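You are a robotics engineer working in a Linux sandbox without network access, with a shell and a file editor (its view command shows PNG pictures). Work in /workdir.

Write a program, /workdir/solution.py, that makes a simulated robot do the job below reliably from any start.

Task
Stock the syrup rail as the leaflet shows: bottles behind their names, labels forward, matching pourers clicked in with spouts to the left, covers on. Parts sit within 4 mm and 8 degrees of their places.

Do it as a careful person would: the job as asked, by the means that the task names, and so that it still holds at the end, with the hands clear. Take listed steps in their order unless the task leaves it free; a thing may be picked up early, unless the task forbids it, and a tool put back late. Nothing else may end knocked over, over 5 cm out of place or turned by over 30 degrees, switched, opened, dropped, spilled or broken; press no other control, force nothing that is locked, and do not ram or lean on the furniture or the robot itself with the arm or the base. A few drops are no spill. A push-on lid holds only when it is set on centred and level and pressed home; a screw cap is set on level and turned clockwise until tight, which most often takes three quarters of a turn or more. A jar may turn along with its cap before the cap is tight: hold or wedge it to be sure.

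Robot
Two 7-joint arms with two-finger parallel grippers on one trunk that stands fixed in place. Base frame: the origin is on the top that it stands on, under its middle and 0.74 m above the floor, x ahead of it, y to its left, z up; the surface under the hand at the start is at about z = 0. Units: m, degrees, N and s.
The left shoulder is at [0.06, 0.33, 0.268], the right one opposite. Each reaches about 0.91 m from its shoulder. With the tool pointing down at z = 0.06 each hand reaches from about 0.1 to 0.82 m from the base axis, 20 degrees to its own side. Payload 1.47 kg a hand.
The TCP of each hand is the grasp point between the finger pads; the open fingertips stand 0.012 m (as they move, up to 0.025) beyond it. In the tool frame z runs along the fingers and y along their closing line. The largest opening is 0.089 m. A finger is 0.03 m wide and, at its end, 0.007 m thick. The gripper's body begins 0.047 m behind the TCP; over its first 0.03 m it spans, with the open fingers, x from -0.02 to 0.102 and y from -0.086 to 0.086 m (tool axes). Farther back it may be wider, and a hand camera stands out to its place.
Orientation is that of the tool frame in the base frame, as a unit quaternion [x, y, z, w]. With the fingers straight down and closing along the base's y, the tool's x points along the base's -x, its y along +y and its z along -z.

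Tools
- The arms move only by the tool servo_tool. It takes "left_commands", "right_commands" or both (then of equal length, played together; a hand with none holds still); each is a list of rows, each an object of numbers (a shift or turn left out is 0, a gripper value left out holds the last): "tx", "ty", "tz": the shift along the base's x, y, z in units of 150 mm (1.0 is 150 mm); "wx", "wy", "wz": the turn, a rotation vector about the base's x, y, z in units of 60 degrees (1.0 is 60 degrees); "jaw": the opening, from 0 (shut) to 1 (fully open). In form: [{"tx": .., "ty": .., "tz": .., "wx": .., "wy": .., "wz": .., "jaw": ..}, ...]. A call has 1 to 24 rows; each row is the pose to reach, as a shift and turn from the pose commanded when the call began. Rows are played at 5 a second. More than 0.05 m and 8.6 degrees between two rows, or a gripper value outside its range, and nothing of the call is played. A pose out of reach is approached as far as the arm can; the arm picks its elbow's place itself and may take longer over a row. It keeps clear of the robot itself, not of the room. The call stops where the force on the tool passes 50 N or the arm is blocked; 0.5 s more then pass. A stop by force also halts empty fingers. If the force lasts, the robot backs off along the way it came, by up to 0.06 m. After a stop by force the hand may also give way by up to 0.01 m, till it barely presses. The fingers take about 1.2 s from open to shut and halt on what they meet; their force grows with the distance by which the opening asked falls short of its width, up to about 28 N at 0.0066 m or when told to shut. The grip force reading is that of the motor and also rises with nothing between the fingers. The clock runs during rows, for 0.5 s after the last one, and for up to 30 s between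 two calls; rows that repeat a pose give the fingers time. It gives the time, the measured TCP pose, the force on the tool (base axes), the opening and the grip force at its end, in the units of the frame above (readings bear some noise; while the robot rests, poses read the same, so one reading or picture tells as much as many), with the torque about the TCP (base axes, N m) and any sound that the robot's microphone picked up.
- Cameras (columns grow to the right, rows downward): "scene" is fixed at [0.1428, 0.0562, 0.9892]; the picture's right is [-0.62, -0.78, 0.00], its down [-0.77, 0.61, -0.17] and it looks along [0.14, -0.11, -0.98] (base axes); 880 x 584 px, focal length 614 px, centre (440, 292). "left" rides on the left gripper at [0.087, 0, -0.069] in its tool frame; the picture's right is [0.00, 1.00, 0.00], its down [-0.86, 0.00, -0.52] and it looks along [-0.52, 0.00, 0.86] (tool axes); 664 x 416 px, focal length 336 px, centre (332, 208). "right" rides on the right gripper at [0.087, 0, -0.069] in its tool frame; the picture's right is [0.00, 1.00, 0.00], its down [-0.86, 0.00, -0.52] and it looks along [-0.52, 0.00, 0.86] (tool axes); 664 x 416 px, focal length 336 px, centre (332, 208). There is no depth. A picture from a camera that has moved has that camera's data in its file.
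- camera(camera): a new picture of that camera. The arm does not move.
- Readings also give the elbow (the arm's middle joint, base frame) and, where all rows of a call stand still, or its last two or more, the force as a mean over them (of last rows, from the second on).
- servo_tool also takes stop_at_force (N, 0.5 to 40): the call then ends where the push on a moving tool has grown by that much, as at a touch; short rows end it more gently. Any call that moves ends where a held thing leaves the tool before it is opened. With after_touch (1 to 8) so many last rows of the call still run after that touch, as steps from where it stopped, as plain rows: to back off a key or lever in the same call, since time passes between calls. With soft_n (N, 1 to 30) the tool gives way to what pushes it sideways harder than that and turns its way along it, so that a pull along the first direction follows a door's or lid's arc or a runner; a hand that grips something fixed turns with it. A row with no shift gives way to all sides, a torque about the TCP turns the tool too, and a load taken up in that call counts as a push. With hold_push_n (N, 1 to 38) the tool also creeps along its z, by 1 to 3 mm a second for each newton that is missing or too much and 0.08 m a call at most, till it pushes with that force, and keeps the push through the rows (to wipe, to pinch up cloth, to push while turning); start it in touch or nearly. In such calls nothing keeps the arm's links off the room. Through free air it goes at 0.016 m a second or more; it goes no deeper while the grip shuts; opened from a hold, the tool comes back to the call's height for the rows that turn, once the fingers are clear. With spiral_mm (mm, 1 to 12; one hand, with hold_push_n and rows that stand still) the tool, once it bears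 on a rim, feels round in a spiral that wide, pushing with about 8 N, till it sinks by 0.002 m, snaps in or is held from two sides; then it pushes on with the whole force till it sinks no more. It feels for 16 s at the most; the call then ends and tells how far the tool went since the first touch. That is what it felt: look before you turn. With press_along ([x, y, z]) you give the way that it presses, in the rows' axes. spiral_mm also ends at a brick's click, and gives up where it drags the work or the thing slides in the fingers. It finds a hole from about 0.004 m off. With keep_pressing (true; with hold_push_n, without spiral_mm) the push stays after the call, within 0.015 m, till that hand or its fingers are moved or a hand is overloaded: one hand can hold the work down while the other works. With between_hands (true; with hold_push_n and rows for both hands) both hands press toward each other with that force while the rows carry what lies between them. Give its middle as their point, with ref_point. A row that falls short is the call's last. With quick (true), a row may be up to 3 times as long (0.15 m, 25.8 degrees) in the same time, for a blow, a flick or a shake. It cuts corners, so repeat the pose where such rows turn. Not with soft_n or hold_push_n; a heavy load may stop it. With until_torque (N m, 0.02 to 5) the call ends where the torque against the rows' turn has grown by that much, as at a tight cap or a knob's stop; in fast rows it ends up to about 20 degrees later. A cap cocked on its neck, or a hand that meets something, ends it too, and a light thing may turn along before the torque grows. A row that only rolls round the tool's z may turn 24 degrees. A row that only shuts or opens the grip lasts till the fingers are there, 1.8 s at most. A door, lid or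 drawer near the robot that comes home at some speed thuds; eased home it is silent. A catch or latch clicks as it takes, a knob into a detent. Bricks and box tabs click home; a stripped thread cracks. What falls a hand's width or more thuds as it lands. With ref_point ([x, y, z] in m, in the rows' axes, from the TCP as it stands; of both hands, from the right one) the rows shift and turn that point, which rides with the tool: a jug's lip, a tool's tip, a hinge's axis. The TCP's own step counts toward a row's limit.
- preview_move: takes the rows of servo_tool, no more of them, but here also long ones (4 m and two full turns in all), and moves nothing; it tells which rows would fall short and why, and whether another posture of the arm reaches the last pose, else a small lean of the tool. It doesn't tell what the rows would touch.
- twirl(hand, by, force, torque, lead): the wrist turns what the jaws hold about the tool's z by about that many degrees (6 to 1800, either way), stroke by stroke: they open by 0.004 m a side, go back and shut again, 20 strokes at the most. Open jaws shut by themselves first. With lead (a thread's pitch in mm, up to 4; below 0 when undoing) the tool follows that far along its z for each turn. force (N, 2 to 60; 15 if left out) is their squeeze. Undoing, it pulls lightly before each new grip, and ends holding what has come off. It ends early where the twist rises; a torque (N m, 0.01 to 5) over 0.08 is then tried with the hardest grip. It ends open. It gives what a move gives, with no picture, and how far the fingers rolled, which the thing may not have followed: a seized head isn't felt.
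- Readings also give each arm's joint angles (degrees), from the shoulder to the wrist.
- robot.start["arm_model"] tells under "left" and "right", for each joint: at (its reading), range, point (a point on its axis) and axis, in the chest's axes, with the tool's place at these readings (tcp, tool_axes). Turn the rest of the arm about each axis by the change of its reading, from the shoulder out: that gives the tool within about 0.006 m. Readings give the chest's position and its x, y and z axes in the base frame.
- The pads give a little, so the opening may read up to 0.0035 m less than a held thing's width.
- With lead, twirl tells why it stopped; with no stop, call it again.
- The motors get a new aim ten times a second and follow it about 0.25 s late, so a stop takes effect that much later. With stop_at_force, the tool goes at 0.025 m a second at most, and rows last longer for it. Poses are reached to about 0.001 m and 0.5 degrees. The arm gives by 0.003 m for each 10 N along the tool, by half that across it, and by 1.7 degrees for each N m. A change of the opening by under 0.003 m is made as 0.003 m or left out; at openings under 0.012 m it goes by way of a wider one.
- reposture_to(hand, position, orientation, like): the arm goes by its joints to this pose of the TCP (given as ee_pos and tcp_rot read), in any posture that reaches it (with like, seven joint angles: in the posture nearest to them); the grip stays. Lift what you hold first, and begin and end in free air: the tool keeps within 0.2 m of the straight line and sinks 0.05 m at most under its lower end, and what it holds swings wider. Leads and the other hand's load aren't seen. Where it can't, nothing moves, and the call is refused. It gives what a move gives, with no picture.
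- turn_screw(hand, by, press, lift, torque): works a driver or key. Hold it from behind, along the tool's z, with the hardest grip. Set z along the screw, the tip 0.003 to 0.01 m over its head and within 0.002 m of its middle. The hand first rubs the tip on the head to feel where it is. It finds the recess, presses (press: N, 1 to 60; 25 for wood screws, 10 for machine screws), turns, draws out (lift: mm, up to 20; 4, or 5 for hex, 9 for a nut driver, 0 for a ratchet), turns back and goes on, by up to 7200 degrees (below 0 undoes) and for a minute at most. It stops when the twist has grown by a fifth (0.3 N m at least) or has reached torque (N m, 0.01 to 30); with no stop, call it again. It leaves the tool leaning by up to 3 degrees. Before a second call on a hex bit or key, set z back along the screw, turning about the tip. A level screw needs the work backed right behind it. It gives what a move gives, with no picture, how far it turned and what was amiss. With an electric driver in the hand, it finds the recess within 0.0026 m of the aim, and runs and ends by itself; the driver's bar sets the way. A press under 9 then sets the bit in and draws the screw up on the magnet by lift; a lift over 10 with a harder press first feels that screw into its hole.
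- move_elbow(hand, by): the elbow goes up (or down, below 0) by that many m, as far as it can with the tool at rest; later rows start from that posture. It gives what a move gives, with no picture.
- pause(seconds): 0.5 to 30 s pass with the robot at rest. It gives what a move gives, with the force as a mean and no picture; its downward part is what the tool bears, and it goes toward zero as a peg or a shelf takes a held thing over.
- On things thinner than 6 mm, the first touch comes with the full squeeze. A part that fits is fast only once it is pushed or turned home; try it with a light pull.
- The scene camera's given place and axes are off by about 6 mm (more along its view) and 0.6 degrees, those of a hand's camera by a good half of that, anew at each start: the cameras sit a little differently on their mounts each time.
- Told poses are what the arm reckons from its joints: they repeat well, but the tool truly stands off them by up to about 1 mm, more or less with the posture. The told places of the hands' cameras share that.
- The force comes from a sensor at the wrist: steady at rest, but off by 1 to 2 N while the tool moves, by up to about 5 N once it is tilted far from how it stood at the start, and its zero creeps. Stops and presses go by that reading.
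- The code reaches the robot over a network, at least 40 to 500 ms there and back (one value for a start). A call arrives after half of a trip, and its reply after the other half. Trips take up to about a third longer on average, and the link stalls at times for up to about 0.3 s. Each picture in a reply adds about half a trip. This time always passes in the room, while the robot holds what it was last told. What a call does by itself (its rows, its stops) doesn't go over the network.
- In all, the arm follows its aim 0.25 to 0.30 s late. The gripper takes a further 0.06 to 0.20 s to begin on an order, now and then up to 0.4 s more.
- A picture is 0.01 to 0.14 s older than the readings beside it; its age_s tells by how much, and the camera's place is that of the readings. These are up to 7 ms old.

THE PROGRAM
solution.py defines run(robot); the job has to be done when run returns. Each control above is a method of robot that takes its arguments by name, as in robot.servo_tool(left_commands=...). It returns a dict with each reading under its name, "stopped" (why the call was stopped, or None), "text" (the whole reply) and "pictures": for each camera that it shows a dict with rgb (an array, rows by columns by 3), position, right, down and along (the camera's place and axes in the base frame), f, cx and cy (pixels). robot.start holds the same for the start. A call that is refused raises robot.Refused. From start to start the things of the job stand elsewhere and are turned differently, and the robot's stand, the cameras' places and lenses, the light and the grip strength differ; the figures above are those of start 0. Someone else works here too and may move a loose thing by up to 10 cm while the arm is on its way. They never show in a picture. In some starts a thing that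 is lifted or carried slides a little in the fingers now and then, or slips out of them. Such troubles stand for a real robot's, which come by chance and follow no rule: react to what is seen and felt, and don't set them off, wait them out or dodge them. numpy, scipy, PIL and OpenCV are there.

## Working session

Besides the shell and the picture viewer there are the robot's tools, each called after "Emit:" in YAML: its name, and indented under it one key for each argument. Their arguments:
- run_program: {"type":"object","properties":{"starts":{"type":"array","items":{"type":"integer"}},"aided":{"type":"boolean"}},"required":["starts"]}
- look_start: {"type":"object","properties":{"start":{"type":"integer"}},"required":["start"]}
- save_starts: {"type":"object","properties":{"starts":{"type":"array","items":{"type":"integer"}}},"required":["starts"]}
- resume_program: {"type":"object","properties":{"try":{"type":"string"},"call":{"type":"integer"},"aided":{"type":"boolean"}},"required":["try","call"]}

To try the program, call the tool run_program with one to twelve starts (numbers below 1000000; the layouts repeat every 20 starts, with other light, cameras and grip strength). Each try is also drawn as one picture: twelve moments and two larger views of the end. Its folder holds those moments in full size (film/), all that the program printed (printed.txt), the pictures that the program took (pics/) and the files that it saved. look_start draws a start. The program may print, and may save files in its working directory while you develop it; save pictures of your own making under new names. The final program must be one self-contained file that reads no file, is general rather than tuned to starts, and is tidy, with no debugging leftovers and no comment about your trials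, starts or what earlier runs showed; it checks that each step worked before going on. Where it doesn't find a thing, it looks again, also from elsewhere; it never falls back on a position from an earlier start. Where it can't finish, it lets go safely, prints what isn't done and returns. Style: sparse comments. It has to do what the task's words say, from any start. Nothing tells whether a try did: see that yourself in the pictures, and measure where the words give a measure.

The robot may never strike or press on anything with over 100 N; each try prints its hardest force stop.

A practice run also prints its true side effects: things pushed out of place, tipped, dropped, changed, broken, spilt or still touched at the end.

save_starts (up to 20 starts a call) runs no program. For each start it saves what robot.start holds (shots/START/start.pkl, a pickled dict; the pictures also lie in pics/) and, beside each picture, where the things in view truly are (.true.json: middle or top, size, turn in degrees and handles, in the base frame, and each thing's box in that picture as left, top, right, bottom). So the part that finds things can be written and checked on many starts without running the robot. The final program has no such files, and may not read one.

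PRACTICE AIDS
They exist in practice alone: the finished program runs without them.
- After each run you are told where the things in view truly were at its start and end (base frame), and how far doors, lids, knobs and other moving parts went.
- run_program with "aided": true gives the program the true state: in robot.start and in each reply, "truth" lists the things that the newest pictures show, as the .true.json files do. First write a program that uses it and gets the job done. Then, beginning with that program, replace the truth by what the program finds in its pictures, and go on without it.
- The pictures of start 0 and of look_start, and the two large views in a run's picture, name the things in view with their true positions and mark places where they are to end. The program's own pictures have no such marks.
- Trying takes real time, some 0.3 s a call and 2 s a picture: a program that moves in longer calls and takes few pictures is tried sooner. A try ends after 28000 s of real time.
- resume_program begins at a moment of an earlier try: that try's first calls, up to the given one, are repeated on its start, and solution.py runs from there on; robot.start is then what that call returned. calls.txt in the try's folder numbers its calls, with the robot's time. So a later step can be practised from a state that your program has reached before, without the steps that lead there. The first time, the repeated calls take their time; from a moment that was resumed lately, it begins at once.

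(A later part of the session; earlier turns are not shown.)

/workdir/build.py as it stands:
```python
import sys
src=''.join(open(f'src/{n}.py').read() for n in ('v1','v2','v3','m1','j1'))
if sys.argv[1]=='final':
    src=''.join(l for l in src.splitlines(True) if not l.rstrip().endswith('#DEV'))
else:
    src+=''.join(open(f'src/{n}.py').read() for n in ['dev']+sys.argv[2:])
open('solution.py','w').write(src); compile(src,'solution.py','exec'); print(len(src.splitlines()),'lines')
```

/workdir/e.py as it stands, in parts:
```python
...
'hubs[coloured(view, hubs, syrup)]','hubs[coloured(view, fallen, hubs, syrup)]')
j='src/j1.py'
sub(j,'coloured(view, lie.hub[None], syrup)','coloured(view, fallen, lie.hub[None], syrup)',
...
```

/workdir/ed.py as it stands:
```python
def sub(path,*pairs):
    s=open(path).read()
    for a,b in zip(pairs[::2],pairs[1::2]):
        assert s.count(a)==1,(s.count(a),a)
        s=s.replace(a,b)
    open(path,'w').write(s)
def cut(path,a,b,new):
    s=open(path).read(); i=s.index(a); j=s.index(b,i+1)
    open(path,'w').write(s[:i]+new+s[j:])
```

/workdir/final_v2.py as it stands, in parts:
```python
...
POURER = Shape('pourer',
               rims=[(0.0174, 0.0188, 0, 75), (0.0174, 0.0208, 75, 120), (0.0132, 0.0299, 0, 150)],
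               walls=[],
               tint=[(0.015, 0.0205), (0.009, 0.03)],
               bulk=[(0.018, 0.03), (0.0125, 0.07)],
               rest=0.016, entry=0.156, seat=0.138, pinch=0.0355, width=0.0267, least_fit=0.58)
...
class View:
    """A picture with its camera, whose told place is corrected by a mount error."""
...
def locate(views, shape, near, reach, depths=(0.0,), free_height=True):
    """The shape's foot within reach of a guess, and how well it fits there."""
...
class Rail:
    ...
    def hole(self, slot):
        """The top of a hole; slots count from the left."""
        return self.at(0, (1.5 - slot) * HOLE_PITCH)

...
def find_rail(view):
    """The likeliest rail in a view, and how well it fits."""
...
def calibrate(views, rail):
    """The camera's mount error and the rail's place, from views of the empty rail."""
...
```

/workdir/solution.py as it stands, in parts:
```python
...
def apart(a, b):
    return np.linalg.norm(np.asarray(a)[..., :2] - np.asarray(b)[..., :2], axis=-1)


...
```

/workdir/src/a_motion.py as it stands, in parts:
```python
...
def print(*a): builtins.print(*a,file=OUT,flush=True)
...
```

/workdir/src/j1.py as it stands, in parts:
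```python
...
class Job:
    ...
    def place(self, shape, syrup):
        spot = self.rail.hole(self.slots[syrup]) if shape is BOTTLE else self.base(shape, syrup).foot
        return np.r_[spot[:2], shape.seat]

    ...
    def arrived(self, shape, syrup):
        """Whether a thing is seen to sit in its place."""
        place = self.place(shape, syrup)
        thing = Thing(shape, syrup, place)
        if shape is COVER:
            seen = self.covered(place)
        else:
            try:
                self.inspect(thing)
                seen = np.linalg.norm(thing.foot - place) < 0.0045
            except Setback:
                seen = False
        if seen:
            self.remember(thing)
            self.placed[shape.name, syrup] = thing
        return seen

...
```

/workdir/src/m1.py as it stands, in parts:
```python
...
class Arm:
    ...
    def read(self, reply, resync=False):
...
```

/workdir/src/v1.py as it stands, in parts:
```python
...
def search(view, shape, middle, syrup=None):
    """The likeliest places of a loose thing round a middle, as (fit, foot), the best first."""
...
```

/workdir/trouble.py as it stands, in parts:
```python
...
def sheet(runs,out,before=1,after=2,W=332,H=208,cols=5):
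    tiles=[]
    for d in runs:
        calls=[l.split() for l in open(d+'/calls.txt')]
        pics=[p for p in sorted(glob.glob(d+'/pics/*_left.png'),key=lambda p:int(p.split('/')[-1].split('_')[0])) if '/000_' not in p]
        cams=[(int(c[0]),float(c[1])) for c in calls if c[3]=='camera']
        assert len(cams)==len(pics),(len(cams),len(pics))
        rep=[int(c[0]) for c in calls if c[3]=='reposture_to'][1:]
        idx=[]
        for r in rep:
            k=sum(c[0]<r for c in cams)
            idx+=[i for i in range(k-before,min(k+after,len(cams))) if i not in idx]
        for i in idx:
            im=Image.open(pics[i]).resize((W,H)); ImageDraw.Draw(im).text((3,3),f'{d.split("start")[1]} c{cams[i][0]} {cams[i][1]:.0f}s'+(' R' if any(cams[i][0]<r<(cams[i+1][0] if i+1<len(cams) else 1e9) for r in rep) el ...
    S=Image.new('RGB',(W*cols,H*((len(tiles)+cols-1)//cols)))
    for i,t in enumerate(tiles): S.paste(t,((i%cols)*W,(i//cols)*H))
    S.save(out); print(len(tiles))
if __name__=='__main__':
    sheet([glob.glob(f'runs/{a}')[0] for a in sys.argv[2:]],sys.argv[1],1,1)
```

View /workdir/v/tr2.png

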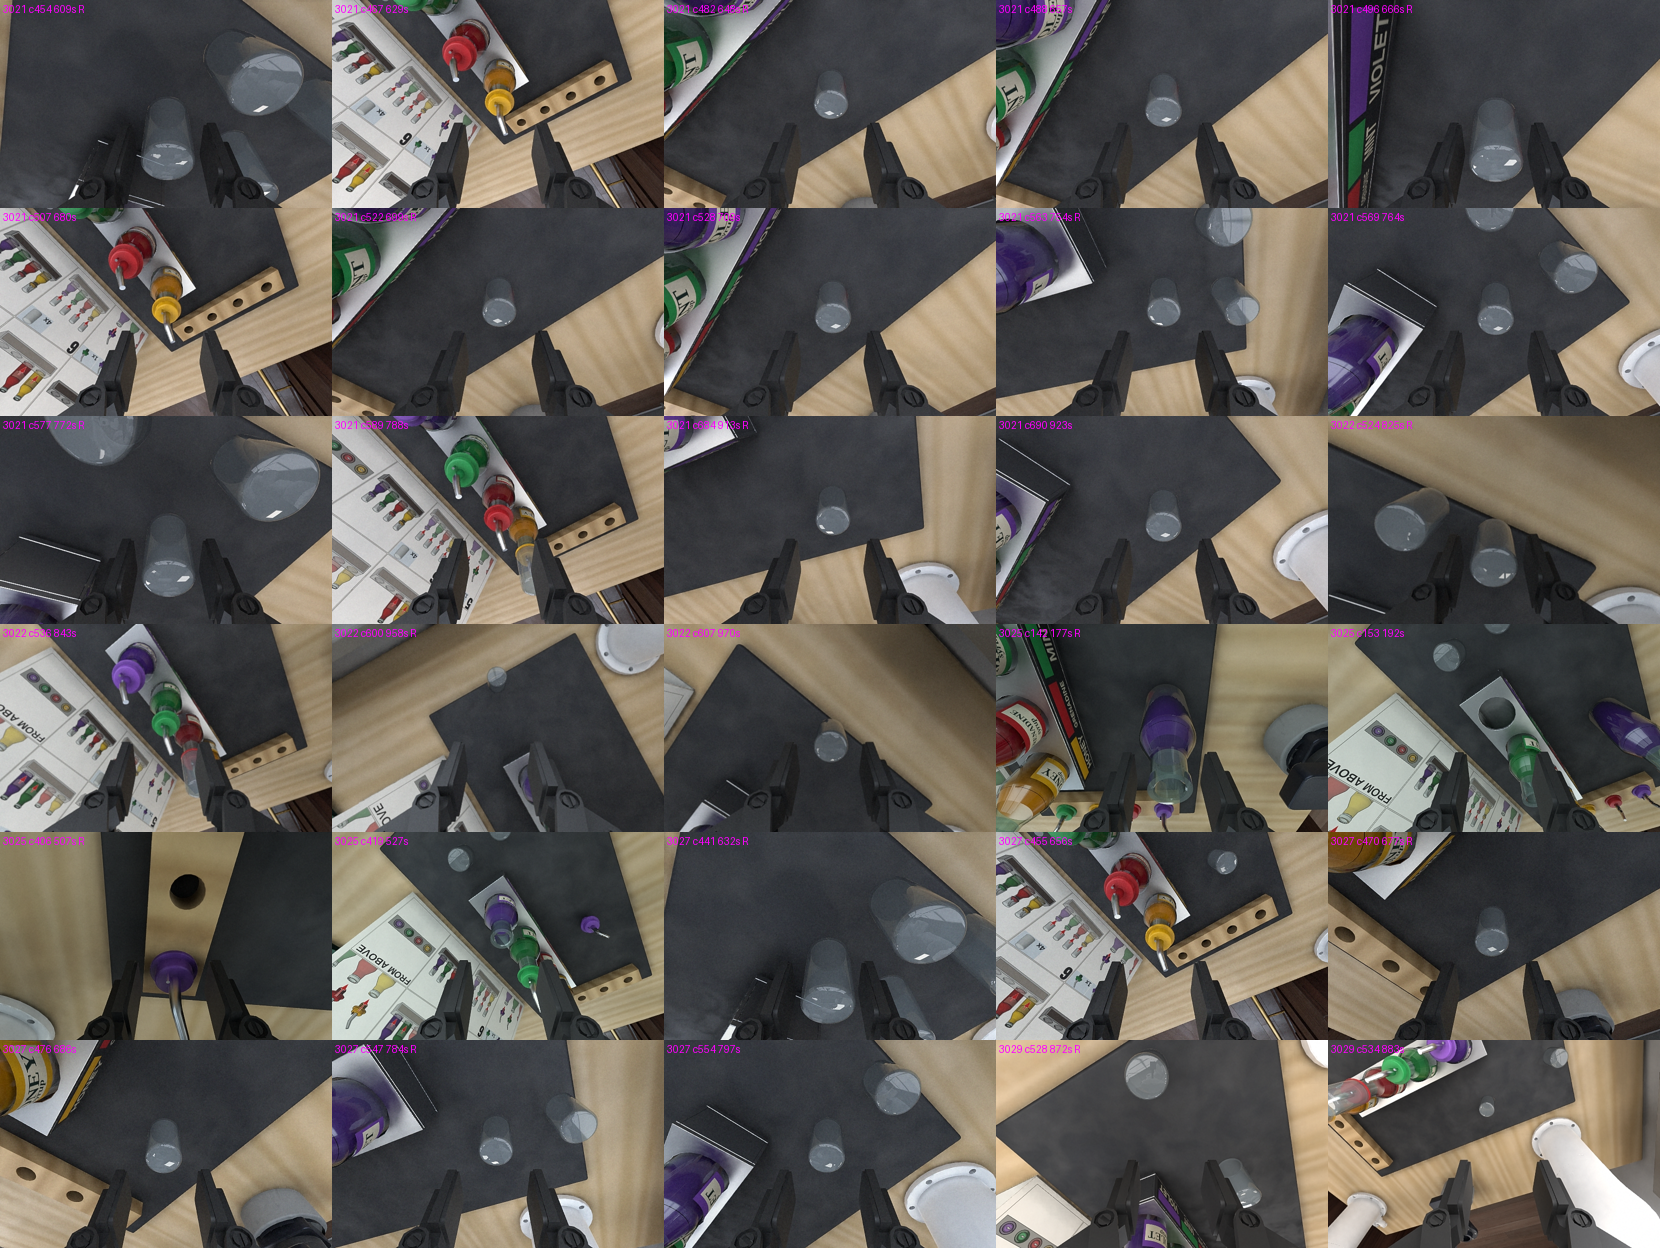

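View /workdir/v/tr3.png

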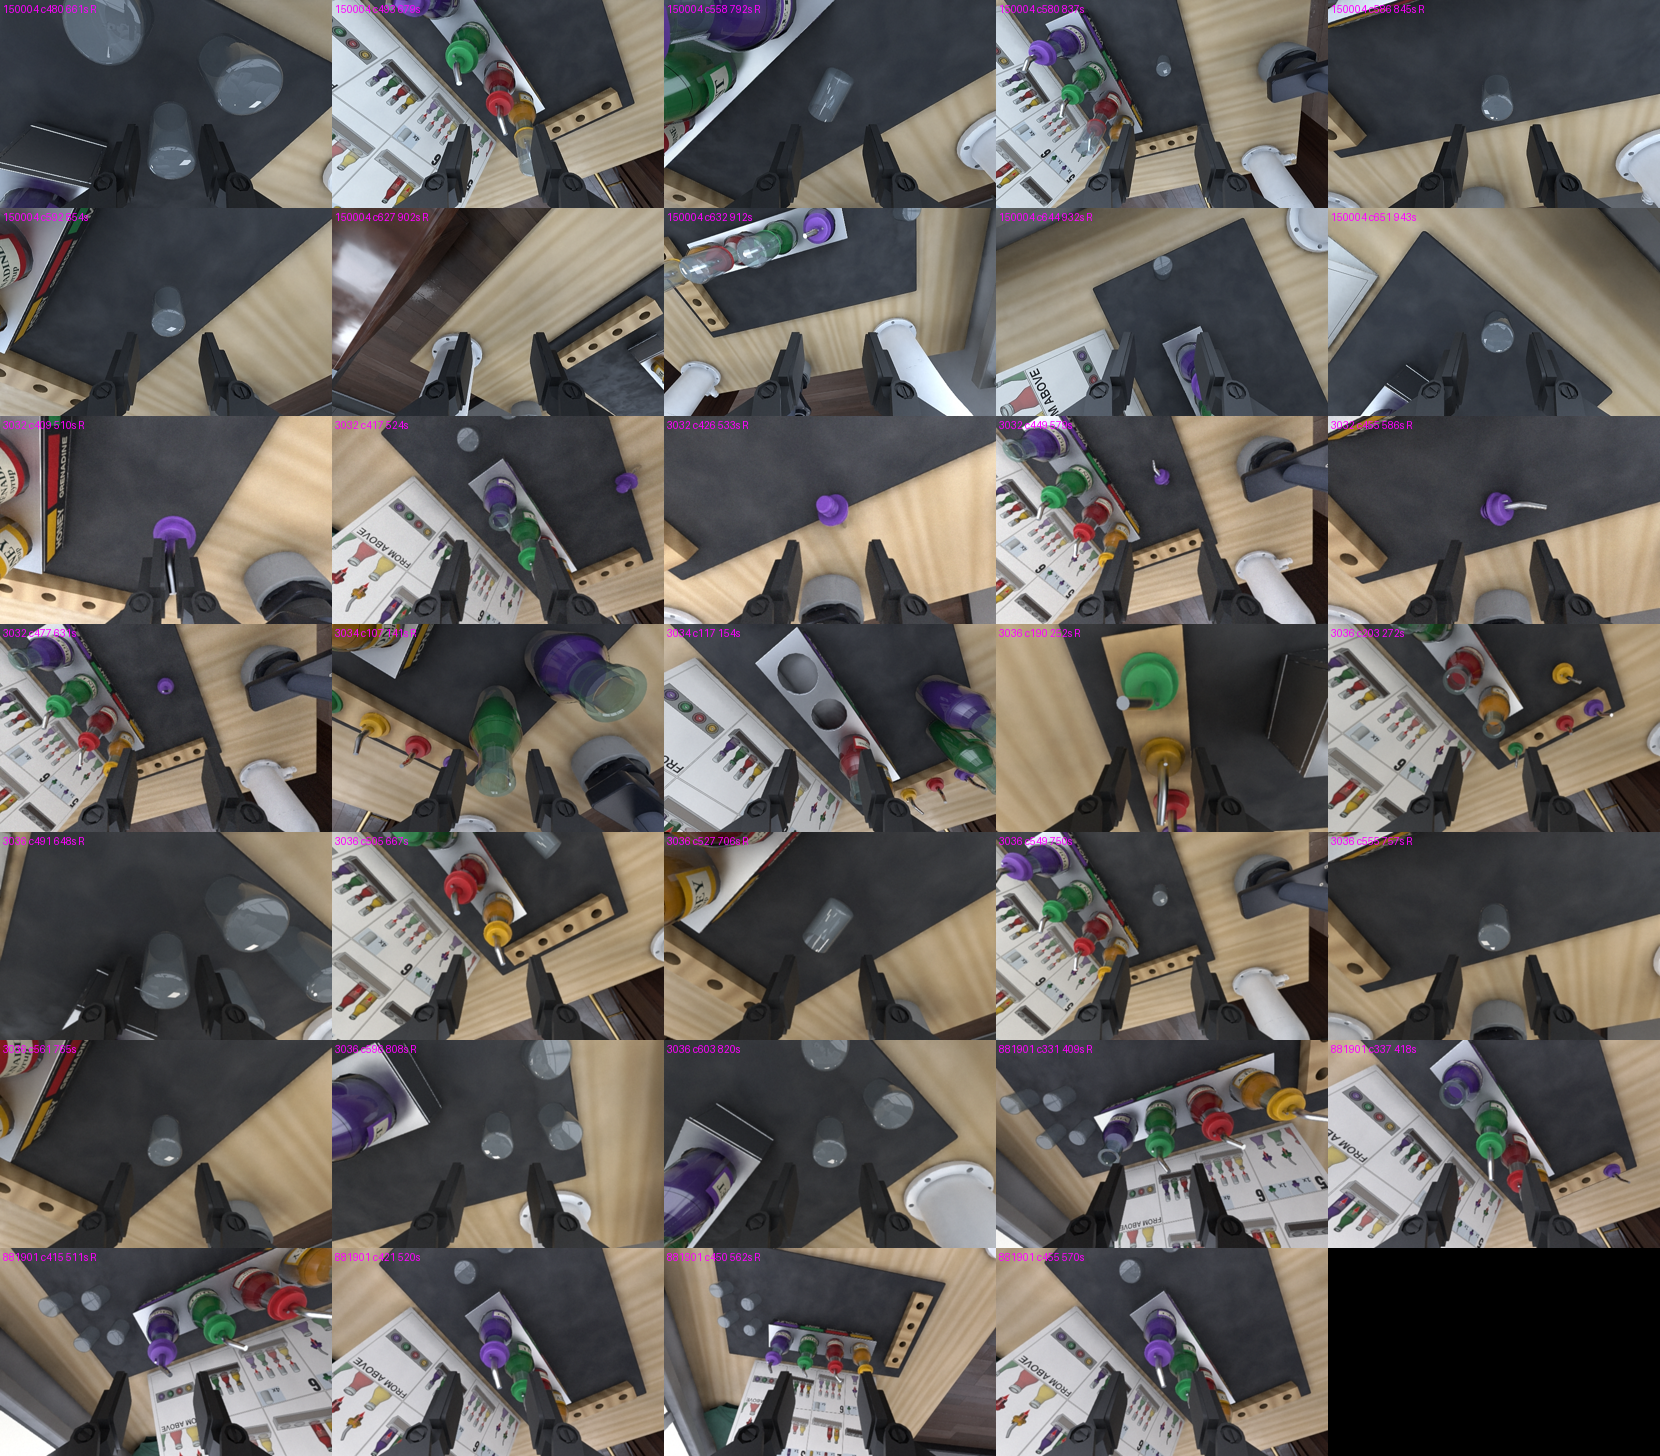

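```bash
cd /workdir && sed -n '326,337p;411,421p;446,455p' runs/061_start881901/calls.txt | tr '\n' ';'; python3 build.py dev
```

```text
326 402.2 s preview_move;327 405.6 s servo_tool;328 405.6 s camera;329 406.0 s preview_move;330 408.9 s servo_tool;331 409.0 s camera;332 409.9 s servo_tool;333 411.5 s servo_tool;334 415.1 s reposture_to;335 415.3 s preview_move;336 418.2 s servo_tool;337 418.3 s camera;411 507.9 s servo_tool;412 508.0 s camera;413 508.2 s preview_move;414 511.2 s servo_tool;415 511.2 s camera;416 512.2 s servo_tool;417 513.7 s servo_tool;418 517.0 s reposture_to;419 517.2 s preview_move;420 520.3 s servo_tool;421 520.4 s camera;446 557.1 s servo_tool;447 557.1 s camera;448 557.6 s preview_move;449 562.4 s servo_tool;450 562.4 s camera;451 563.6 s servo_tool;452 566.4 s reposture_to;453 566.6 s preview_move;454 569.5 s servo_tool;455 569.6 s camera;1548 lines
```

Emit:
run_program:
  starts: [881901]
  aided: true

```text
start 881901: the program ran to its end; ended at 783 s after 649 calls; force stops 0; side effects: none; picture: runs/062_start881901/film.png
truly, at the start (base frame, m): small honey bottle middle [0.253, -0.097, 0.08], turned -50.0 degrees; dust cover middle [0.303, -0.321, 0.039], turned -123.0 degrees; small grenadine bottle middle [0.261, -0.18, 0.08], turned -115.0 degrees; dust cover middle [0.322, -0.251, 0.039], turned -90.0 degrees; small mint bottle middle [0.261, 0.07, 0.08], turned -75.0 degrees; dust cover middle [0.38, -0.315, 0.039], turned -90.0 degrees; small violet bottle middle [0.251, -0.013, 0.08], turned -140.0 degrees; dust cover middle [0.392, -0.251, 0.039], turned -90.0 degrees; yellow pourer middle [0.374, 0.18, 0.051], turned -20.0 degrees; red pourer middle [0.316, 0.18, 0.051], turned 110.0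 degrees; green pourer middle [0.432, 0.18, 0.051], turned -150.0 degrees; purple pourer middle [0.258, 0.18, 0.051], turned 40.0 degrees; pourer block middle [0.345, 0.18, 0.023], turned -90.0 degrees; syrup rail middle [0.4, -0.055, 0.037], turned -90.0 degrees; black prep board middle [0.355, -0.055, 0.006], turned -90.0 degrees; syrup leaflet middle [0.625, -0.055, 0.133], turned -90.0 degrees
truly, at the end (base frame, m): small honey bottle middle [0.401, 0.049, 0.088], turned -90.0 degrees; dust cover middle [0.399, -0.159, 0.186], turned -110.0 degrees; small grenadine bottle middle [0.4, -0.021, 0.088], turned -88.0 degrees; dust cover middle [0.4, -0.021, 0.186], turned -70.0 degrees; small mint bottle middle [0.401, -0.091, 0.088], turned -90.0 degrees; dust cover middle [0.401, -0.091, 0.186], turned -77.0 degrees; small violet bottle middle [0.399, -0.159, 0.088], turned -91.0 degrees; dust cover middle [0.401, 0.05, 0.186], turned -69.0 degrees; yellow pourer middle [0.401, 0.049, 0.173], turned -92.0 degrees; red pourer middle [0.4, -0.021, 0.173], turned -91.0 degrees; green pourer middle [0.401, -0.091, 0.173], turned -90.0 degrees; purple pourer middle [0.399, -0.159, 0.173], turned -90.0 degrees; pourer block middle [0.345, 0.181, 0.023], turned -90.0 degrees
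```

```bash
cd /workdir && cp final_v2.py solution.py && grep -n -B4 -A2 "SETBACK" runs/062_start881901/log.txt | cut -c1-330; grep "ELBOW\|j7" runs/062_start881901/log.txt | head -20
```

```text
ELBOW [-0.092  0.066  0.362] [0.273 0.568 0.565]
```

```bash
cd /workdir && cat > t8.py <<'E'
import sys,glob,json
import numpy as np
from PIL import Image
from final_v2 import *
np.set_printoptions(suppress=True,precision=3,linewidth=200)
def load(d):
    calls=[l.split() for l in open(d+'/calls.txt')]
    pics=[p for p in sorted(glob.glob(d+'/pics/*_left.png'),key=lambda p:int(p.split('/')[-1].split('_')[0])) if '/000_' not in p]
    cams=[int(c[0]) for c in calls if c[3]=='camera']
    def pic(p):
        j=json.load(open(p[:-4]+'.json')); j['rgb']=np.array(Image.open(p).convert('RGB')); return j
    return cams,pics,pic
if __name__=='__main__':
    d=sys.argv[1]
    cams,pics,pic=load(d)
    views=[View(pic(p),np.zeros(6)) for p in pics[:4]]
    rail,fit=find_rail(views[0]); mount,rail=calibrate(views,rail); print(mount*1e3,rail.middle,rail.turn)
    for spec in sys.argv[2:]:
        slot,c=map(int,spec.split(':'))
        i=cams.index(c); foot=np.r_[rail.hole(slot)[:2],POURER.seat]; vs=[]
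        for k in (i-1,i):
            first=not vs
            vs.append(View(pic(pics[k]),mount))
            reach, depths = (0.01, (-0.012, -0.006, 0, 0.006)) if first else (0.003, (-0.003, 0, 0.003))
            foot,f=locate(vs,POURER,foot,reach,depths)
            print(cams[k],pics[k],(foot-np.r_[rail.hole(slot)[:2],POURER.seat])*1e3,round(f,2),round(locate(vs[-1:],POURER,foot,.0014,free_height=False)[1],2))
E
python3 t8.py runs/061_start881901 2:331 3:415 3:424 3:458; grep camera runs/061_start881901/calls.txt | sed -n '75,125p' | awk '{printf "%s ",$1}'
```

```text
[ 1.046  4.547  1.224  8.089  5.538 -9.005] [ 0.4   -0.054  0.062] 0.5109638253639194
328 runs/061_start881901/pics/368_left.png [ 0.653 -1.393  3.593] 0.86 0.86
331 runs/061_start881901/pics/371_left.png [ 0.028 -2.097  4.956] 0.81 0.77
412 runs/061_start881901/pics/456_left.png [ 0.47  -1.824  3.043] 0.88 0.88
415 runs/061_start881901/pics/459_left.png [-0.335 -2.667  4.513] 0.83 0.82
421 runs/061_start881901/pics/465_left.png [ 0.534 -1.735  3.188] 0.9 0.9
424 runs/061_start881901/pics/469_left.png [-0.206 -2.432  4.346] 0.86 0.83
455 runs/061_start881901/pics/501_left.png [ 0.047 -2.18   2.708] 0.89 0.89
458 runs/061_start881901/pics/504_left.png [-0.279 -2.495  3.209] 0.85 0.81
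405 412 415 421 424 427 430 433 437 441 444 447 450 455 458 462 479 482 485 490 495 500 511 518 521 525 528 533 544 551 554 558 561 566 577 584 587 591 594 599 610 617 
```

```bash
cd /workdir && python3 - <<'E'
import glob,re,numpy as np
rows={'bottle':[], 'pourer':[]}
for f in sorted(glob.glob('runs/0[3-6]*/log.txt')):
    L=open(f).read().split('\n'); shape=None
    for i,l in enumerate(L):
        if l.startswith('== '): shape=l.split()[1]
        if l.startswith('    down True') and shape in rows:
            obs=[x for x in L[i+1:i+8] if x.startswith('    observe')][:2]
            if len(obs)==2 and abs(float(l.split()[2]))<6:
                v=np.array(re.search(r'fit \S+ \[(.*?)\]',obs[1]).group(1).split(),float)
                e=re.search(r'err \[(.*?)\]',obs[1])
                rows[shape].append((v[2]-(138 if shape=='pourer' else 20),float(l.split()[2]),float(e.group(1).split()[2]) if e else np.nan))
for k,r in rows.items():
    r=np.array(r); print(k,len(r)); print(np.nanpercentile(r,[0,1,10,50,90,99,100],axis=0).round(1).T)
E
grep -h SETBACK runs/0[3-6]*/log.txt | sed 's/ width.*//; s/row [0-9]*/row N/' | cut -c1-100 | sort | uniq -c | sort -rn
```

```text
bottle 360
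[[-1.5 -1.3 -0.6  0.1  0.9  1.6  2.3]
 [-4.2 -1.8 -1.  -0.1  0.6  1.7  2.7]
 [-1.5 -1.3 -0.6  0.1  0.9  1.6  2.3]]
pourer 262
[[-6.500e+00 -4.000e-01  3.000e-01  1.300e+00  2.400e+00  3.100e+00
   3.500e+00]
 [-1.200e+00 -6.000e-01  1.000e-01  1.600e+00  2.900e+00  3.900e+00
   4.200e+00]
 [-1.600e+00 -1.400e+00 -7.000e-01  3.000e-01  1.400e+00  2.300e+00
   1.465e+02]]
     52 SETBACK the arm fell short
     50 SETBACK the cover was not found
     45 SETBACK stopped in row N (left hand): the held thing left the tool; the commanded pose is now the me
     35 SETBACK the hand has no room or reach for what has fallen
     28 SETBACK the place for the pourer is not where it was expected
     24 SETBACK the fingers met something on the way down
     18 SETBACK the hand has no room or reach
     16 SETBACK the pourer was not found standing
     16 SETBACK the cover was not found standing
     10 SETBACK the pourer was not found
      7 SETBACK the pourer slipped out of the fingers
      7 SETBACK the cover was not found within reach
      7 SETBACK the cover is not between the fingers
      7 SETBACK the bottle was not found within reach
      7 SETBACK stopped in row N (right hand): the force on the tool passed its limit at 50 N (the readings 
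      6 SETBACK the cover is not where it was expected
      5 SETBACK the cover does not sit in its place
      5 SETBACK the cover did not go into its place
      3 SETBACK what has fallen is not in the fingers
      3 SETBACK the bottle was not found standing
      3 SETBACK stopped in row N (left hand): the arm was blocked (forearm on something outside); the comman
      2 SETBACK the pourer is not where it was expected
      2 SETBACK the bottle is not where it was expected
      2 SETBACK stopped in row N (right hand): the held thing left the tool; the commanded pose is now the m
      2 SETBACK stopped in row N (right hand): the force on the tool passed its limit at 70 N (the readings 
      2 SETBACK stopped in row N (right hand): the arm was blocked (forearm on something outside); the comma
      2 SETBACK row N steps farther than a row can; nothing moved
      1 SETBACK the pourer does not sit in its place
      1 SETBACK the bottle did not go into its place
      1 SETBACK stopped in row N (right hand): the force on the tool passed its limit at 72 N (the readings 
      1 SETBACK stopped in row N (right hand): the force on the tool passed its limit at 67 N (the readings 
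      1 SETBACK stopped in row N (right hand): the force on the tool passed its limit at 61 N (the readings 
      1 SETBACK stopped in row N (left hand): the force on the tool passed its limit at 50 N (the readings a
      1 SETBACK stopped in row N (left hand): the arm was blocked; the commanded pose is now the measured on
      1 SETBACK it found no way there; nothing moved
```

```bash
cd /workdir && python3 - <<'E'
import glob,re,numpy as np,collections
D=collections.defaultdict(list)
for f in sorted(glob.glob('runs/0[2-6]*/log.txt')):
    if int(f[5:8])<25: continue
    shape=None
    for l in open(f):
        if l.startswith('== '): shape=l.split()[1]
        m=re.match(r'\s+(observe|around|held)\s.*fit (\S+) .*err \[(.*?)\] tilt (\S+)',l)
        if m and shape:
            e=np.array(m.group(3).split(),float)
            if np.linalg.norm(e[:2])<3 and abs(float(m.group(4)))<4: D[shape,m.group(1)].append(float(m.group(2)))
        m=re.match(r'\s+target \[.*?\] (\S+) shift',l)
        if m and shape: D[shape,'target'].append(float(m.group(1)))
        m=re.match(r'\s+covered (\S+)',l)
        if m: D['cover','covered'].append(float(m.group(1)))
for k in sorted(D): print(k,len(D[k]),np.percentile(D[k],[0,0.5,2,10,50]).round(2))
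print(np.histogram(D['cover','covered'],np.arange(-.2,1,.05)))
E
grep -l "forearm on something outside" runs/*/log.txt | tr '\n' ' '
```

```text
('LEFT', 'around') 1 [0.77 0.77 0.77 0.77 0.77]
('LEFT', 'held') 1 [0.71 0.71 0.71 0.71 0.71]
('LEFT', 'observe') 2 [0.82 0.82 0.82 0.82 0.83]
('LEFT', 'target') 1 [0.89 0.89 0.89 0.89 0.89]
('bottle', 'around') 610 [0.47 0.48 0.51 0.58 0.71]
('bottle', 'held') 457 [0.39 0.44 0.47 0.52 0.6 ]
('bottle', 'observe') 2182 [0.31 0.47 0.51 0.55 0.7 ]
('bottle', 'target') 459 [0.51 0.52 0.53 0.54 0.75]
('cover', 'around') 366 [0.65 0.66 0.69 0.74 0.83]
('cover', 'covered') 352 [-0.11 -0.09  0.07  0.16  0.68]
('cover', 'held') 271 [0.58 0.59 0.61 0.64 0.72]
('cover', 'observe') 745 [0.62 0.71 0.74 0.78 0.86]
('cover', 'target') 286 [0.38 0.39 0.52 0.78 0.87]
('pourer', 'around') 1010 [0.6  0.67 0.7  0.74 0.81]
('pourer', 'held') 355 [0.39 0.42 0.44 0.49 0.54]
('pourer', 'observe') 2668 [0.7  0.73 0.76 0.8  0.88]
('pourer', 'target') 356 [0.15 0.17 0.19 0.5  0.62]
(array([  0,   1,   2,   1,   1,  10,  15,  35,  15,   9,   1,   0,   0,
         1,   1,   8,  32,  76, 103,  39,   2,   0,   0]), array([-2.00000000e-01, -1.50000000e-01, -1.00000000e-01, -5.00000000e-02,
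       -5.55111512e-17,  5.00000000e-02,  1.00000000e-01,  1.50000000e-01,
        2.00000000e-01,  2.50000000e-01,  3.00000000e-01,  3.50000000e-01,
        4.00000000e-01,  4.50000000e-01,  5.00000000e-01,  5.50000000e-01,
        6.00000000e-01,  6.50000000e-01,  7.00000000e-01,  7.50000000e-01,
        8.00000000e-01,  8.50000000e-01,  9.00000000e-01,  9.50000000e-01]))
runs/011_start20/log.txt runs/011_start43/log.txt runs/012_start1/log.txt runs/044_start318244/log.txt runs/046_start318244/log.txt runs/048_start318244/log.txt runs/049_start318244/log.txt runs/050_start0/log.txt runs/050_start2/log.txt runs/053_start2000/log.txt runs/053_start2001/log.txt 
```

```bash
cd /workdir && grep -c "place for the pourer" runs/*/log.txt | grep -v ":0"; grep -H "SETBACK.*forearm on something outside" runs/*/log.txt | cut -c1-110; f=$(grep -l "place for the pourer" runs/*/log.txt | tail -1); grep -m1 -B12 -A3 "place for the pourer" $f | cut -c1-200
```

```text
runs/052_start2002/log.txt:5
runs/052_start2004/log.txt:9
runs/052_start2007/log.txt:9
runs/052_start2013/log.txt:9
runs/044_start318244/log.txt:SETBACK stopped in row 11 (left hand): the arm was blocked (forearm on something 
runs/044_start318244/log.txt:SETBACK stopped in row 12 (left hand): the arm was blocked (forearm on something 
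runs/046_start318244/log.txt:SETBACK stopped in row 4 (left hand): the arm was blocked (forearm on something o
runs/046_start318244/log.txt:SETBACK stopped in row 7 (right hand): the arm was blocked (forearm on something 
runs/053_start2000/log.txt:SETBACK stopped in row 1 (right hand): the arm was blocked (forearm on something ou
    spout by -120.1 true -118.0 err -2.1
    choose [  0.349  -0.211   0.216 -61.845   0.      0.   ] wish -62 room 28 []
    choose [0.207 0.134 0.117 2.544 0.    0.   ] wish 3 room 90 []
    around   #113 c525 h3 l0 fit 0.83 [207.335 134.173  16.587] err [1.3 0.7 0.6] tilt 0
    choose [   0.349   -0.211    0.216 -117.508    0.       0.   ] wish -118 room 28 []
    low [0.207 0.134 0.134 2.544 0.    0.   ]
    low [  0.228   0.085   0.134 -55.484   0.      0.   ]
    low [  0.229  -0.211   0.134 -72.612   0.      0.   ]
    route [ 0.349 -0.211] 0.24
    held     #114 c537 h-118 l0 fit 0.50 [ 350.12  -211.722  184.   ] err [ 1.1 -1.2  1. ] tilt 0
    slide est [ 0.519  0.424 -0.   ] true [-0.044 -1.069 -1.   ] tilt 0
    target [-3.781 -1.953] 0.17 shift [-4.604 -0.79 ]
SETBACK the place for the pourer is not where it was expected width 0.0269 [   0.349   -0.211    0.216 -117.508    0.       0.   ]
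    SHOT 538 [([0.35, -0.211, 0.218], -92.0, 0)]
    route [0.207 0.134] 0.24
    SHOT 547 [([0.207, 0.135, 0.051], 28.0, 0)]
```

```bash
cd /workdir && tail -45 runs/052_start2013/solution.py; grep "^==\|FINAL\|FAILED" runs/052_start2013/log.txt | cut -c1-120; grep -h "target" runs/052_start2013/log.txt | cut -c1-80 | tr '\n' ';'
```

```text
        _run(DEV.wrap(robot))
        DEV.final()
    except BaseException:
        DEV.say(traceback.format_exc()); raise
    finally:
        pickle.dump(dict(log=DEV.log, mount={'left': DEV.job.mount}, bias={'left': DEV.bias}), open('log.pkl', 'wb'))


def drop(job, shape, syrup, spot, height, tilt, rng):
    thing = job.find(shape, syrup)
    job.target = thing
    job.observe(thing, job.arm.pose[3]); job.observe(thing, outward(thing.foot))
    pose = posed(np.r_[spot[:2], height + shape.pinch], outward(spot) + rng.uniform(-25, 25))
    if pose is None: raise Setback('no drop pose')
    job.grip(thing, outward(thing.foot))
    job.held, job.origin = thing, job.arm.pose
    job.arm.move(shifted(job.arm.pose, 0.025 * UP), step=0.0125)
    pose[4] = max(pose[4], job.arm.pose[4] + tilt)
    job.arm.move(raised(job.arm.pose, 0.17)); job.arm.move(raised(pose, 0.17), step=0.025); job.arm.move(pose)
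    job.arm.jaws(OPENING); job.held = None; job.arm.move(raised(pose, 0.17)); job.arm.jaws(0); job.held = thing
    DEV.say('DROPPED', shape.name, spot, round(height, 2), round(tilt), 'call', DEV.calls)
    raise Setback('test drop')


def _run(robot):
    job = Job(robot)
    rng = np.random.default_rng(int(robot.start['pictures']['left']['rgb'].sum()))
    job.prepare()
    for shape, syrup in product((BOTTLE, POURER, COVER), SYRUPS):
        test = (shape.name, syrup) in (('pourer', 'violet'), ('cover', 'grenadine'), ('cover', 'violet'))
        try:
            if test:
                job.doubted, job.origin = [], None
                if syrup == 'violet':
                    spot = job.rail.at(rng.uniform(.05, .07), rng.uniform(-.25, -.22)) if shape is POURER else job.rail.at(rng.uniform(-.1, .05), rng.uniform(-.3, -.24))
                    try:
                        drop(job, shape, syrup, spot, rng.uniform(0.035, 0.05), 32, rng)
                    except (Setback, robot.Refused) as s:
                        DEV.say('  ', s); job.recover(); DEV.shot(Thing(shape, syrup, 0))
                job.fetch(shape, syrup)
            job.stock(shape, syrup)
        except Setback as s:
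            DEV.say('FAILED', s)
            break
    job.travel(ASIDE)
== bottle honey 32.5 call 20
== bottle grenadine 77.6 call 54
== bottle mint 131.2 call 92
== bottle violet 171.3 call 126
== pourer honey 214.4 call 159
== pourer grenadine 288.7 call 217
== pourer mint 388.1 call 287
== HELPER 535.3 call 387
== LEFT AGAIN 696.8 call 505
== pourer violet 706.4 call 510
FAILED the place for the pourer is not where it was expected
FINAL rail [0.325, -0.189, 0.037] -73.0 time 1226.2 calls 851
FINAL small honey bottle -30 101 [0.02, 0.156] yaw 28 tilt 0
FINAL dust cover -65 -176 [0.012, 0.066] yaw 0 tilt 0
FINAL small grenadine bottle -9 32 [0.02, 0.156] yaw 5 tilt 0
FINAL dust cover -53 -112 [0.012, 0.066] yaw 0 tilt 0
FINAL small mint bottle 9 -33 [0.02, 0.156] yaw 30 tilt 0
FINAL dust cover 4 -180 [0.012, 0.066] yaw -5 tilt 0
FINAL small violet bottle 31 -102 [0.02, 0.156] yaw 32 tilt 0
FINAL dust cover 32 -161 [0.012, 0.066] yaw -2 tilt 0
FINAL yellow pourer -30 101 [0.138, 0.208] yaw 26 tilt 0
FINAL red pourer -9 32 [0.138, 0.208] yaw 7 tilt 0
FINAL green pourer 9 -33 [0.138, 0.208] yaw 32 tilt 0
FINAL purple pourer -117 327 [0.016, 0.086] yaw 121 tilt 0
    target [ 0.966 -0.456] 0.85 shift [ 0.707 -0.035];    target [0.374 0.286] 0.78 shift [-0.037 -0.462];    target [0.816 0.364] 0.72 shift [ 1.266 -1.243];    target [-0.181  0.303] 0.55 shift [ 0.136 -0.643];    target [0.297 0.619] 0.62 shift [-0.23  0.67];    target [-0.314  0.589] 0.64 shift [-0.155 -0.97 ];    target [0.096 1.013] 0.65 shift [-0.477  0.4  ];    target [-3.781 -1.953] 0.17 shift [-4.604 -0.79 ];    target [-4.186 -1.899] 0.19 shift [-4.551 -1.042];    target [-4.662 -2.049] 0.18 shift [-4.606 -0.763];    target [-3.974 -1.849] 0.15 shift [-4.347 -0.434];    target [-4.641 -1.904] 0.2 shift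 [-5.051 -0.615];    target [-4.05  -1.394] 0.15 shift [-4.11  -1.346];    target [-4.833 -1.633] 0.19 shift [-4.753 -0.225];    target [-4.746 -1.673] 0.18 shift [-4.848 -1.207];
```

```bash
cd /workdir && grep -H "FINAL rail" runs/*/log.txt | awk '{print $3,$4,$5,$6}' | sort | uniq -c | sort -rn | head -20; grep -H "is not where it was expected\|not between" runs/*/log.txt | grep -v "place for" | cut -c6-90
```

```text
    125 [0.35, -0.105, 0.037] -90.0
     29 [0.4, -0.055, 0.037] -90.0
     16 [0.4, -0.105, 0.037] -90.0
      1 [0.421, -0.198, 0.037] -74.0
      1 [0.401, -0.146, 0.037] -84.0
      1 [0.383, -0.146, 0.037] -101.0
      1 [0.378, -0.226, 0.037] -89.0
      1 [0.351, -0.105, 0.037] -90.0
      1 [0.325, -0.189, 0.037] -73.0
014_start3/log.txt:SETBACK the pourer is not where it was expected
016_start100/log.txt:SETBACK the cover is not where it was expected width 0.0456 [   
017_start101/log.txt:SETBACK the bottle is not between the fingers width 0.0456 [  0.
022_start209/log.txt:SETBACK the cover is not where it was expected width 0.0464 [   
022_start210/log.txt:SETBACK the cover is not where it was expected width 0.046 [  0.
026_start224/log.txt:SETBACK the cover is not where it was expected
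026_start224/log.txt:SETBACK the cover is not where it was expected
026_start229/log.txt:SETBACK the cover is not where it was expected
027_start212/log.txt:SETBACK the bottle is not where it was expected width 0.0465 [  
027_start212/log.txt:SETBACK the bottle is not where it was expected width 0.0465 [  
027_start212/log.txt:SETBACK the bottle is not where it was expected width 0.0465 [  
027_start212/log.txt:SETBACK the bottle is not where it was expected width 0.0465 [  
027_start215/log.txt:SETBACK the cover is not where it was expected width 0.0464 [   
027_start240/log.txt:SETBACK the cover is not where it was expected width 0.0461 [  0
031_start249/log.txt:SETBACK the pourer is not where it was expected width 0.0458 [  
031_start249/log.txt:SETBACK the cover is not between the fingers width
031_start249/log.txt:   the cover is not between the fingers
031_start249/log.txt:SETBACK the cover is not between the fingers width 0.0465 [  0.2
031_start249/log.txt:SETBACK the cover is not between the fingers width 0.0465 [  0.2
031_start249/log.txt:SETBACK the cover is not between the fingers width 0.0465 [  0.2
031_start249/log.txt:SETBACK the cover is not between the fingers width 0.0465 [  0.2
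031_start249/log.txt:SETBACK the cover is not between the fingers width 0.0465 [  0.2
031_start249/log.txt:SETBACK the cover is not between the fingers width 0.0465 [  0.2
034_start306/log.txt:SETBACK the cover is not where it was expected width 0.0459 [  0
034_start309/log.txt:SETBACK the cover is not where it was expected width 0.0459 [   
035_start323/log.txt:SETBACK the pourer is not where it was expected width 0.046 [  0
039_start400/log.txt:SETBACK the cover is not where it was expected width 0.0462 [  0
039_start402/log.txt:SETBACK the cover is not where it was expected width 0.0462 [   
039_start417/log.txt:SETBACK the cover is not where it was expected width 0.0462 [   
044_start318244/log.txt:SETBACK the cover is not where it was expected width 0.0464 [
054_start2100/log.txt:   the cover is not between the fingers
056_start2131/log.txt:   the cover is not where it was expected
057_start2142/log.txt:   the cover is not where it was expected
058_start2175/log.txt:SETBACK the bottle is not where it was expected width 0.046 [  
058_start2175/log.txt:SETBACK the bottle is not where it was expected width 0.046 [  
```

```bash
cd /workdir && grep -H "FINAL rail" runs/*/log.txt | grep -v "\[0.35, -0.105, 0.037\] -90\|\[0.4, -0.055, 0.037\] -90\|\[0.4, -0.105, 0.037\] -90" | cut -c1-100; for r in 035_start323 034_start306 039_start400 014_start3; do echo "--- $r"; grep -m1 -B5 -A6 "not where it was" runs/$r/log.txt | cut -c1-170; done
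```

```text
runs/014_start3/log.txt:FINAL rail [0.351, -0.105, 0.037] -90.0 time 1200.5 calls 611
runs/052_start2000/log.txt:FINAL rail [0.421, -0.198, 0.037] -74.0 time 1527.6 calls 890
runs/052_start2002/log.txt:FINAL rail [0.378, -0.226, 0.037] -89.0 time 1714.8 calls 1038
runs/052_start2004/log.txt:FINAL rail [0.401, -0.146, 0.037] -84.0 time 1205.8 calls 816
runs/052_start2007/log.txt:FINAL rail [0.383, -0.146, 0.037] -101.0 time 1578.5 calls 953
runs/052_start2013/log.txt:FINAL rail [0.325, -0.189, 0.037] -73.0 time 1226.2 calls 851
--- 035_start323
      j7 [45.7, -19.4, 3.0, 107.8, 0.9, 91.5, -1.4]
  survey ['honey 0.95 e2', 'grenadine 0.76 e1', 'mint 0.73 e1', 'violet 0.79 e1']
    choose [  0.211  -0.066   0.116 -69.119   0.      0.   ] wish -69 room 54 []
    observe  #46 c242 h-114 l0 fit 0.97 [211.954 -68.042  13.23 ] err [-8.6 19.5 11.2] tilt 40
    observe  #47 c245 h-29 l0 fit -0.12 [211.961 -68.051  13.233] err [-14.6  37.5  15.2] tilt 60
SETBACK the pourer is not where it was expected width 0.046 [  0.212  -0.068   0.123 -29.105   0.      0.   ]
  survey ['grenadine 0.76 e1', 'mint 0.74 e2', 'violet 0.74 e1']
  fallen? [(0.75, array([ 0.233, -0.119]))]
    lie #52 c258 fit 0.52 [ 0.231 -0.118  0.029] az 110 tilt 60 true 60 err [ 0.406 -0.111  0.253]
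  right [  0.23   -0.115   0.034 -69.963  30.      0.   ] [  0.211  -0.062   0.037  75.122 -30.      0.   ] 0.052 1 5
    gripped 0.0348 [ 0.23  -0.114  0.034]
    rested 0.0348 [ 0.212 -0.062  0.038]
--- 034_start306
    covered 0.67
== cover grenadine 723.5 call 438
  survey [' 0.82 e1', ' 0.77 e1']
    observe  #86 c444 h-116 l20 fit 0.84 [ 331.005 -363.836   11.372] err [ 0.4  0.3 -0.6] tilt 0
    observe  #87 c447 h-29 l18 fit -0.00 [ 331.015 -363.81    11.307] err [70.4  0.4 -0.7] tilt 0
SETBACK the cover is not where it was expected width 0.0459 [  0.331  -0.364   0.105 -28.665  18.      0.   ]
      j7 [46.2, -19.6, 2.5, 108.0, 0.9, 91.4, -1.4]
  survey [' 0.83 e1', ' 0.80 e1']
    observe  #91 c458 h-118 l18 fit 0.84 [ 389.044 -320.689   12.116] err [0.5 0.5 0.1] tilt 0
    observe  #92 c463 h-23 l14 fit 0.85 [ 388.654 -320.766   12.842] err [0.1 0.4 0.8] tilt 0
    choose [  0.389  -0.321   0.097 -48.205  10.      0.   ] wish -63 room 15 []
    around   #93 c467 h-48 l10 fit 0.76 [ 388.75  -321.06    12.835] err [0.2 0.1 0.8] tilt 0
--- 039_start400
    covered 0.73
== cover violet 752.0 call 545
  survey [' 0.72 e1']
    observe  #107 c551 h-110 l14 fit 0.83 [ 368.249 -332.216   12.162] err [0.4 0.8 0.2] tilt 0
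    observe  #108 c554 h-25 l14 fit 0.21 [ 368.107 -332.902   13.301] err [ 54.2 -51.9   1.3] tilt 0
SETBACK the cover is not where it was expected width 0.0462 [  0.368  -0.332   0.106 -25.039  14.      0.   ]
      j7 [45.3, -19.6, 3.0, 108.1, 1.2, 91.3, -1.6]
  survey [' 0.82 e0']
    observe  #112 c565 h-110 l0 fit 0.86 [ 313.9   -280.575   12.195] err [0.  0.5 0.2] tilt 0
    observe  #113 c568 h-27 l0 fit 0.87 [ 314.055 -280.527   11.948] err [ 0.2  0.5 -0.1] tilt 0
    choose [  0.399  -0.161   0.272 -55.319   0.      0.   ] wish -55 room 23 []
    choose [  0.314  -0.281   0.096 -67.407   0.      0.   ] wish -67 room 53 []
--- 014_start3
    observe  #33 c157 h-205 l0 fit 0.67 [ 350.493 -210.477   20.313] err [0.1 0.4 0.3] tilt 0
    label by -2.5 true -2.0 err -0.5
== pourer honey 251.0
  survey ['honey 0.77 e125', 'grenadine 0.88 e0', 'mint 0.89 e0', 'violet 0.88 e0']
    observe  #35 c164 h-82 l0 fit 0.26 [341.677   4.611   6.212] err [  17.3 -125.5   -9.8] tilt 0
SETBACK the pourer is not where it was expected
  survey ['honey 0.78 e0', 'grenadine 0.83 e0', 'mint 0.85 e0', 'violet 0.70 e0']
    observe  #38 c174 h2 l0 fit 0.90 [324.729 130.24   16.988] err [0.4 0.2 1. ] tilt 0
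    observe  #39 c177 h-77 l0 fit 0.90 [324.278 130.194  16.039] err [-0.1  0.1  0. ] tilt 0
    spout by -68.6 true -70.0 err 1.4
    choose [ 0.324  0.13   0.116 -8.619  0.     0.   ] wish -9 room 26 []
    around   #40 c181 h-9 l0 fit 0.79 [324.284 130.18   16.041] err [-0.1  0.1  0. ] tilt 0
```

```bash
cd /workdir && python3 - <<'E'
from ed import *
sub('src/j1.py',
'''                seen = np.linalg.norm(thing.foot - place) < 0.0045
''','''                # A pourer stands a little high till it is clicked in.
                seen = apart(thing.foot, place) < 0.0045 and abs(thing.foot[2] - place[2]) < 0.008
''')
E
python3 build.py final && diff final_v2.py solution.py; awk 'length>120' solution.py; grep -n "DEV\|open(\|trial\|start [0-9]" solution.py; cp solution.py cand_v3.py; rm -rf src_bak8; cp -r src src_bak8
python3 - <<'E'
import ast,re
s=open('/workdir/solution.py').read(); t=ast.parse(s)
names=[n.name for n in ast.walk(t) if isinstance(n,(ast.FunctionDef,ast.ClassDef))]
names+=[x.id for n in t.body if isinstance(n,ast.Assign) for x in ast.walk(n) if isinstance(x,ast.Name) and isinstance(x.ctx,ast.Store)]
names+=[a.asname or a.name for n in t.body if isinstance(n,(ast.Import,ast.ImportFrom)) for a in n.names]
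print('used once:',[n for n in set(names) if len(re.findall(r'\b'+n+r'\b',s))<2])
E
grep -n "#" solution.py | cut -c1-150
```

```text
1407 lines
1293c1293,1294
<                 seen = np.linalg.norm(thing.foot - place) < 0.0045
---
>                 # A pourer stands a little high till it is clicked in.
>                 seen = apart(thing.foot, place) < 0.0045 and abs(thing.foot[2] - place[2]) < 0.008
169:        def misses(trial):
170:            parts = [prior * (trial - guess)]
172:                points = curves(view, trial)[0]
used once: ['run']
21:# Hue, hue tolerance and least saturation of each syrup and its pourer, in the leaflet's order.
25:# rims: (radius, height, angles from and to, either side of the camera); walls: (radius, from, to);
26:# tint: (radius, height) of rings that show the syrup's colour; bulk: (radius, top) for clearance;
27:# rest, entry, seat: the foot's height when loose, when it first meets its place, and when home;
28:# pinch, width: where it is gripped; least_fit: how well its outline must fit in a search.
237:    # One view leaves the depth vague, so go along the ray to where the thing is under the pads.
416:# A shape that has fallen over. profile: (radius, height) corners of its turned outline; hub: the height on it
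417:# where it is gripped; girth: its thickness there; tilts: the angles from upright at which it comes to rest;
418:# slack: a tilt from which it rights itself; skews: the angles from its axis at which the hand can grip it;
419:# crest: how far above the hub the pads take it end-on; patch: the radius of a ring round the hub, and the
420:# share of it that shows the syrup's colour at least.
562:# A pose is x, y, z of the middle of the pads, the heading of the camera's side of the hand,
563:# the fingers' lean toward that side, and their sway across it.
564:# The camera, and spheres (x, y, z, radius) round the open hand, in tool axes from the middle of the pads:
571:# Posts (x, y, radius, top) round the robot's own shoulders and camera mast.
798:            # The leaflet leans back behind the rail, and the table ends at a wall on the right.
943:            # The two ends of a lying cover look alike, but those of one that stood upside down are known.
974:        # Upside down, a cover shows much the same outline, but seems to float.
1264:        # Share the turn between the two ends of the wrist's range, and lean as far as the place needs.
1293:                # A pourer stands a little high till it is clicked in.
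1332:            # A pourer that is fast lifts its bottle.
1391:            # Once clicked in, the pourer turns its bottle along.
```

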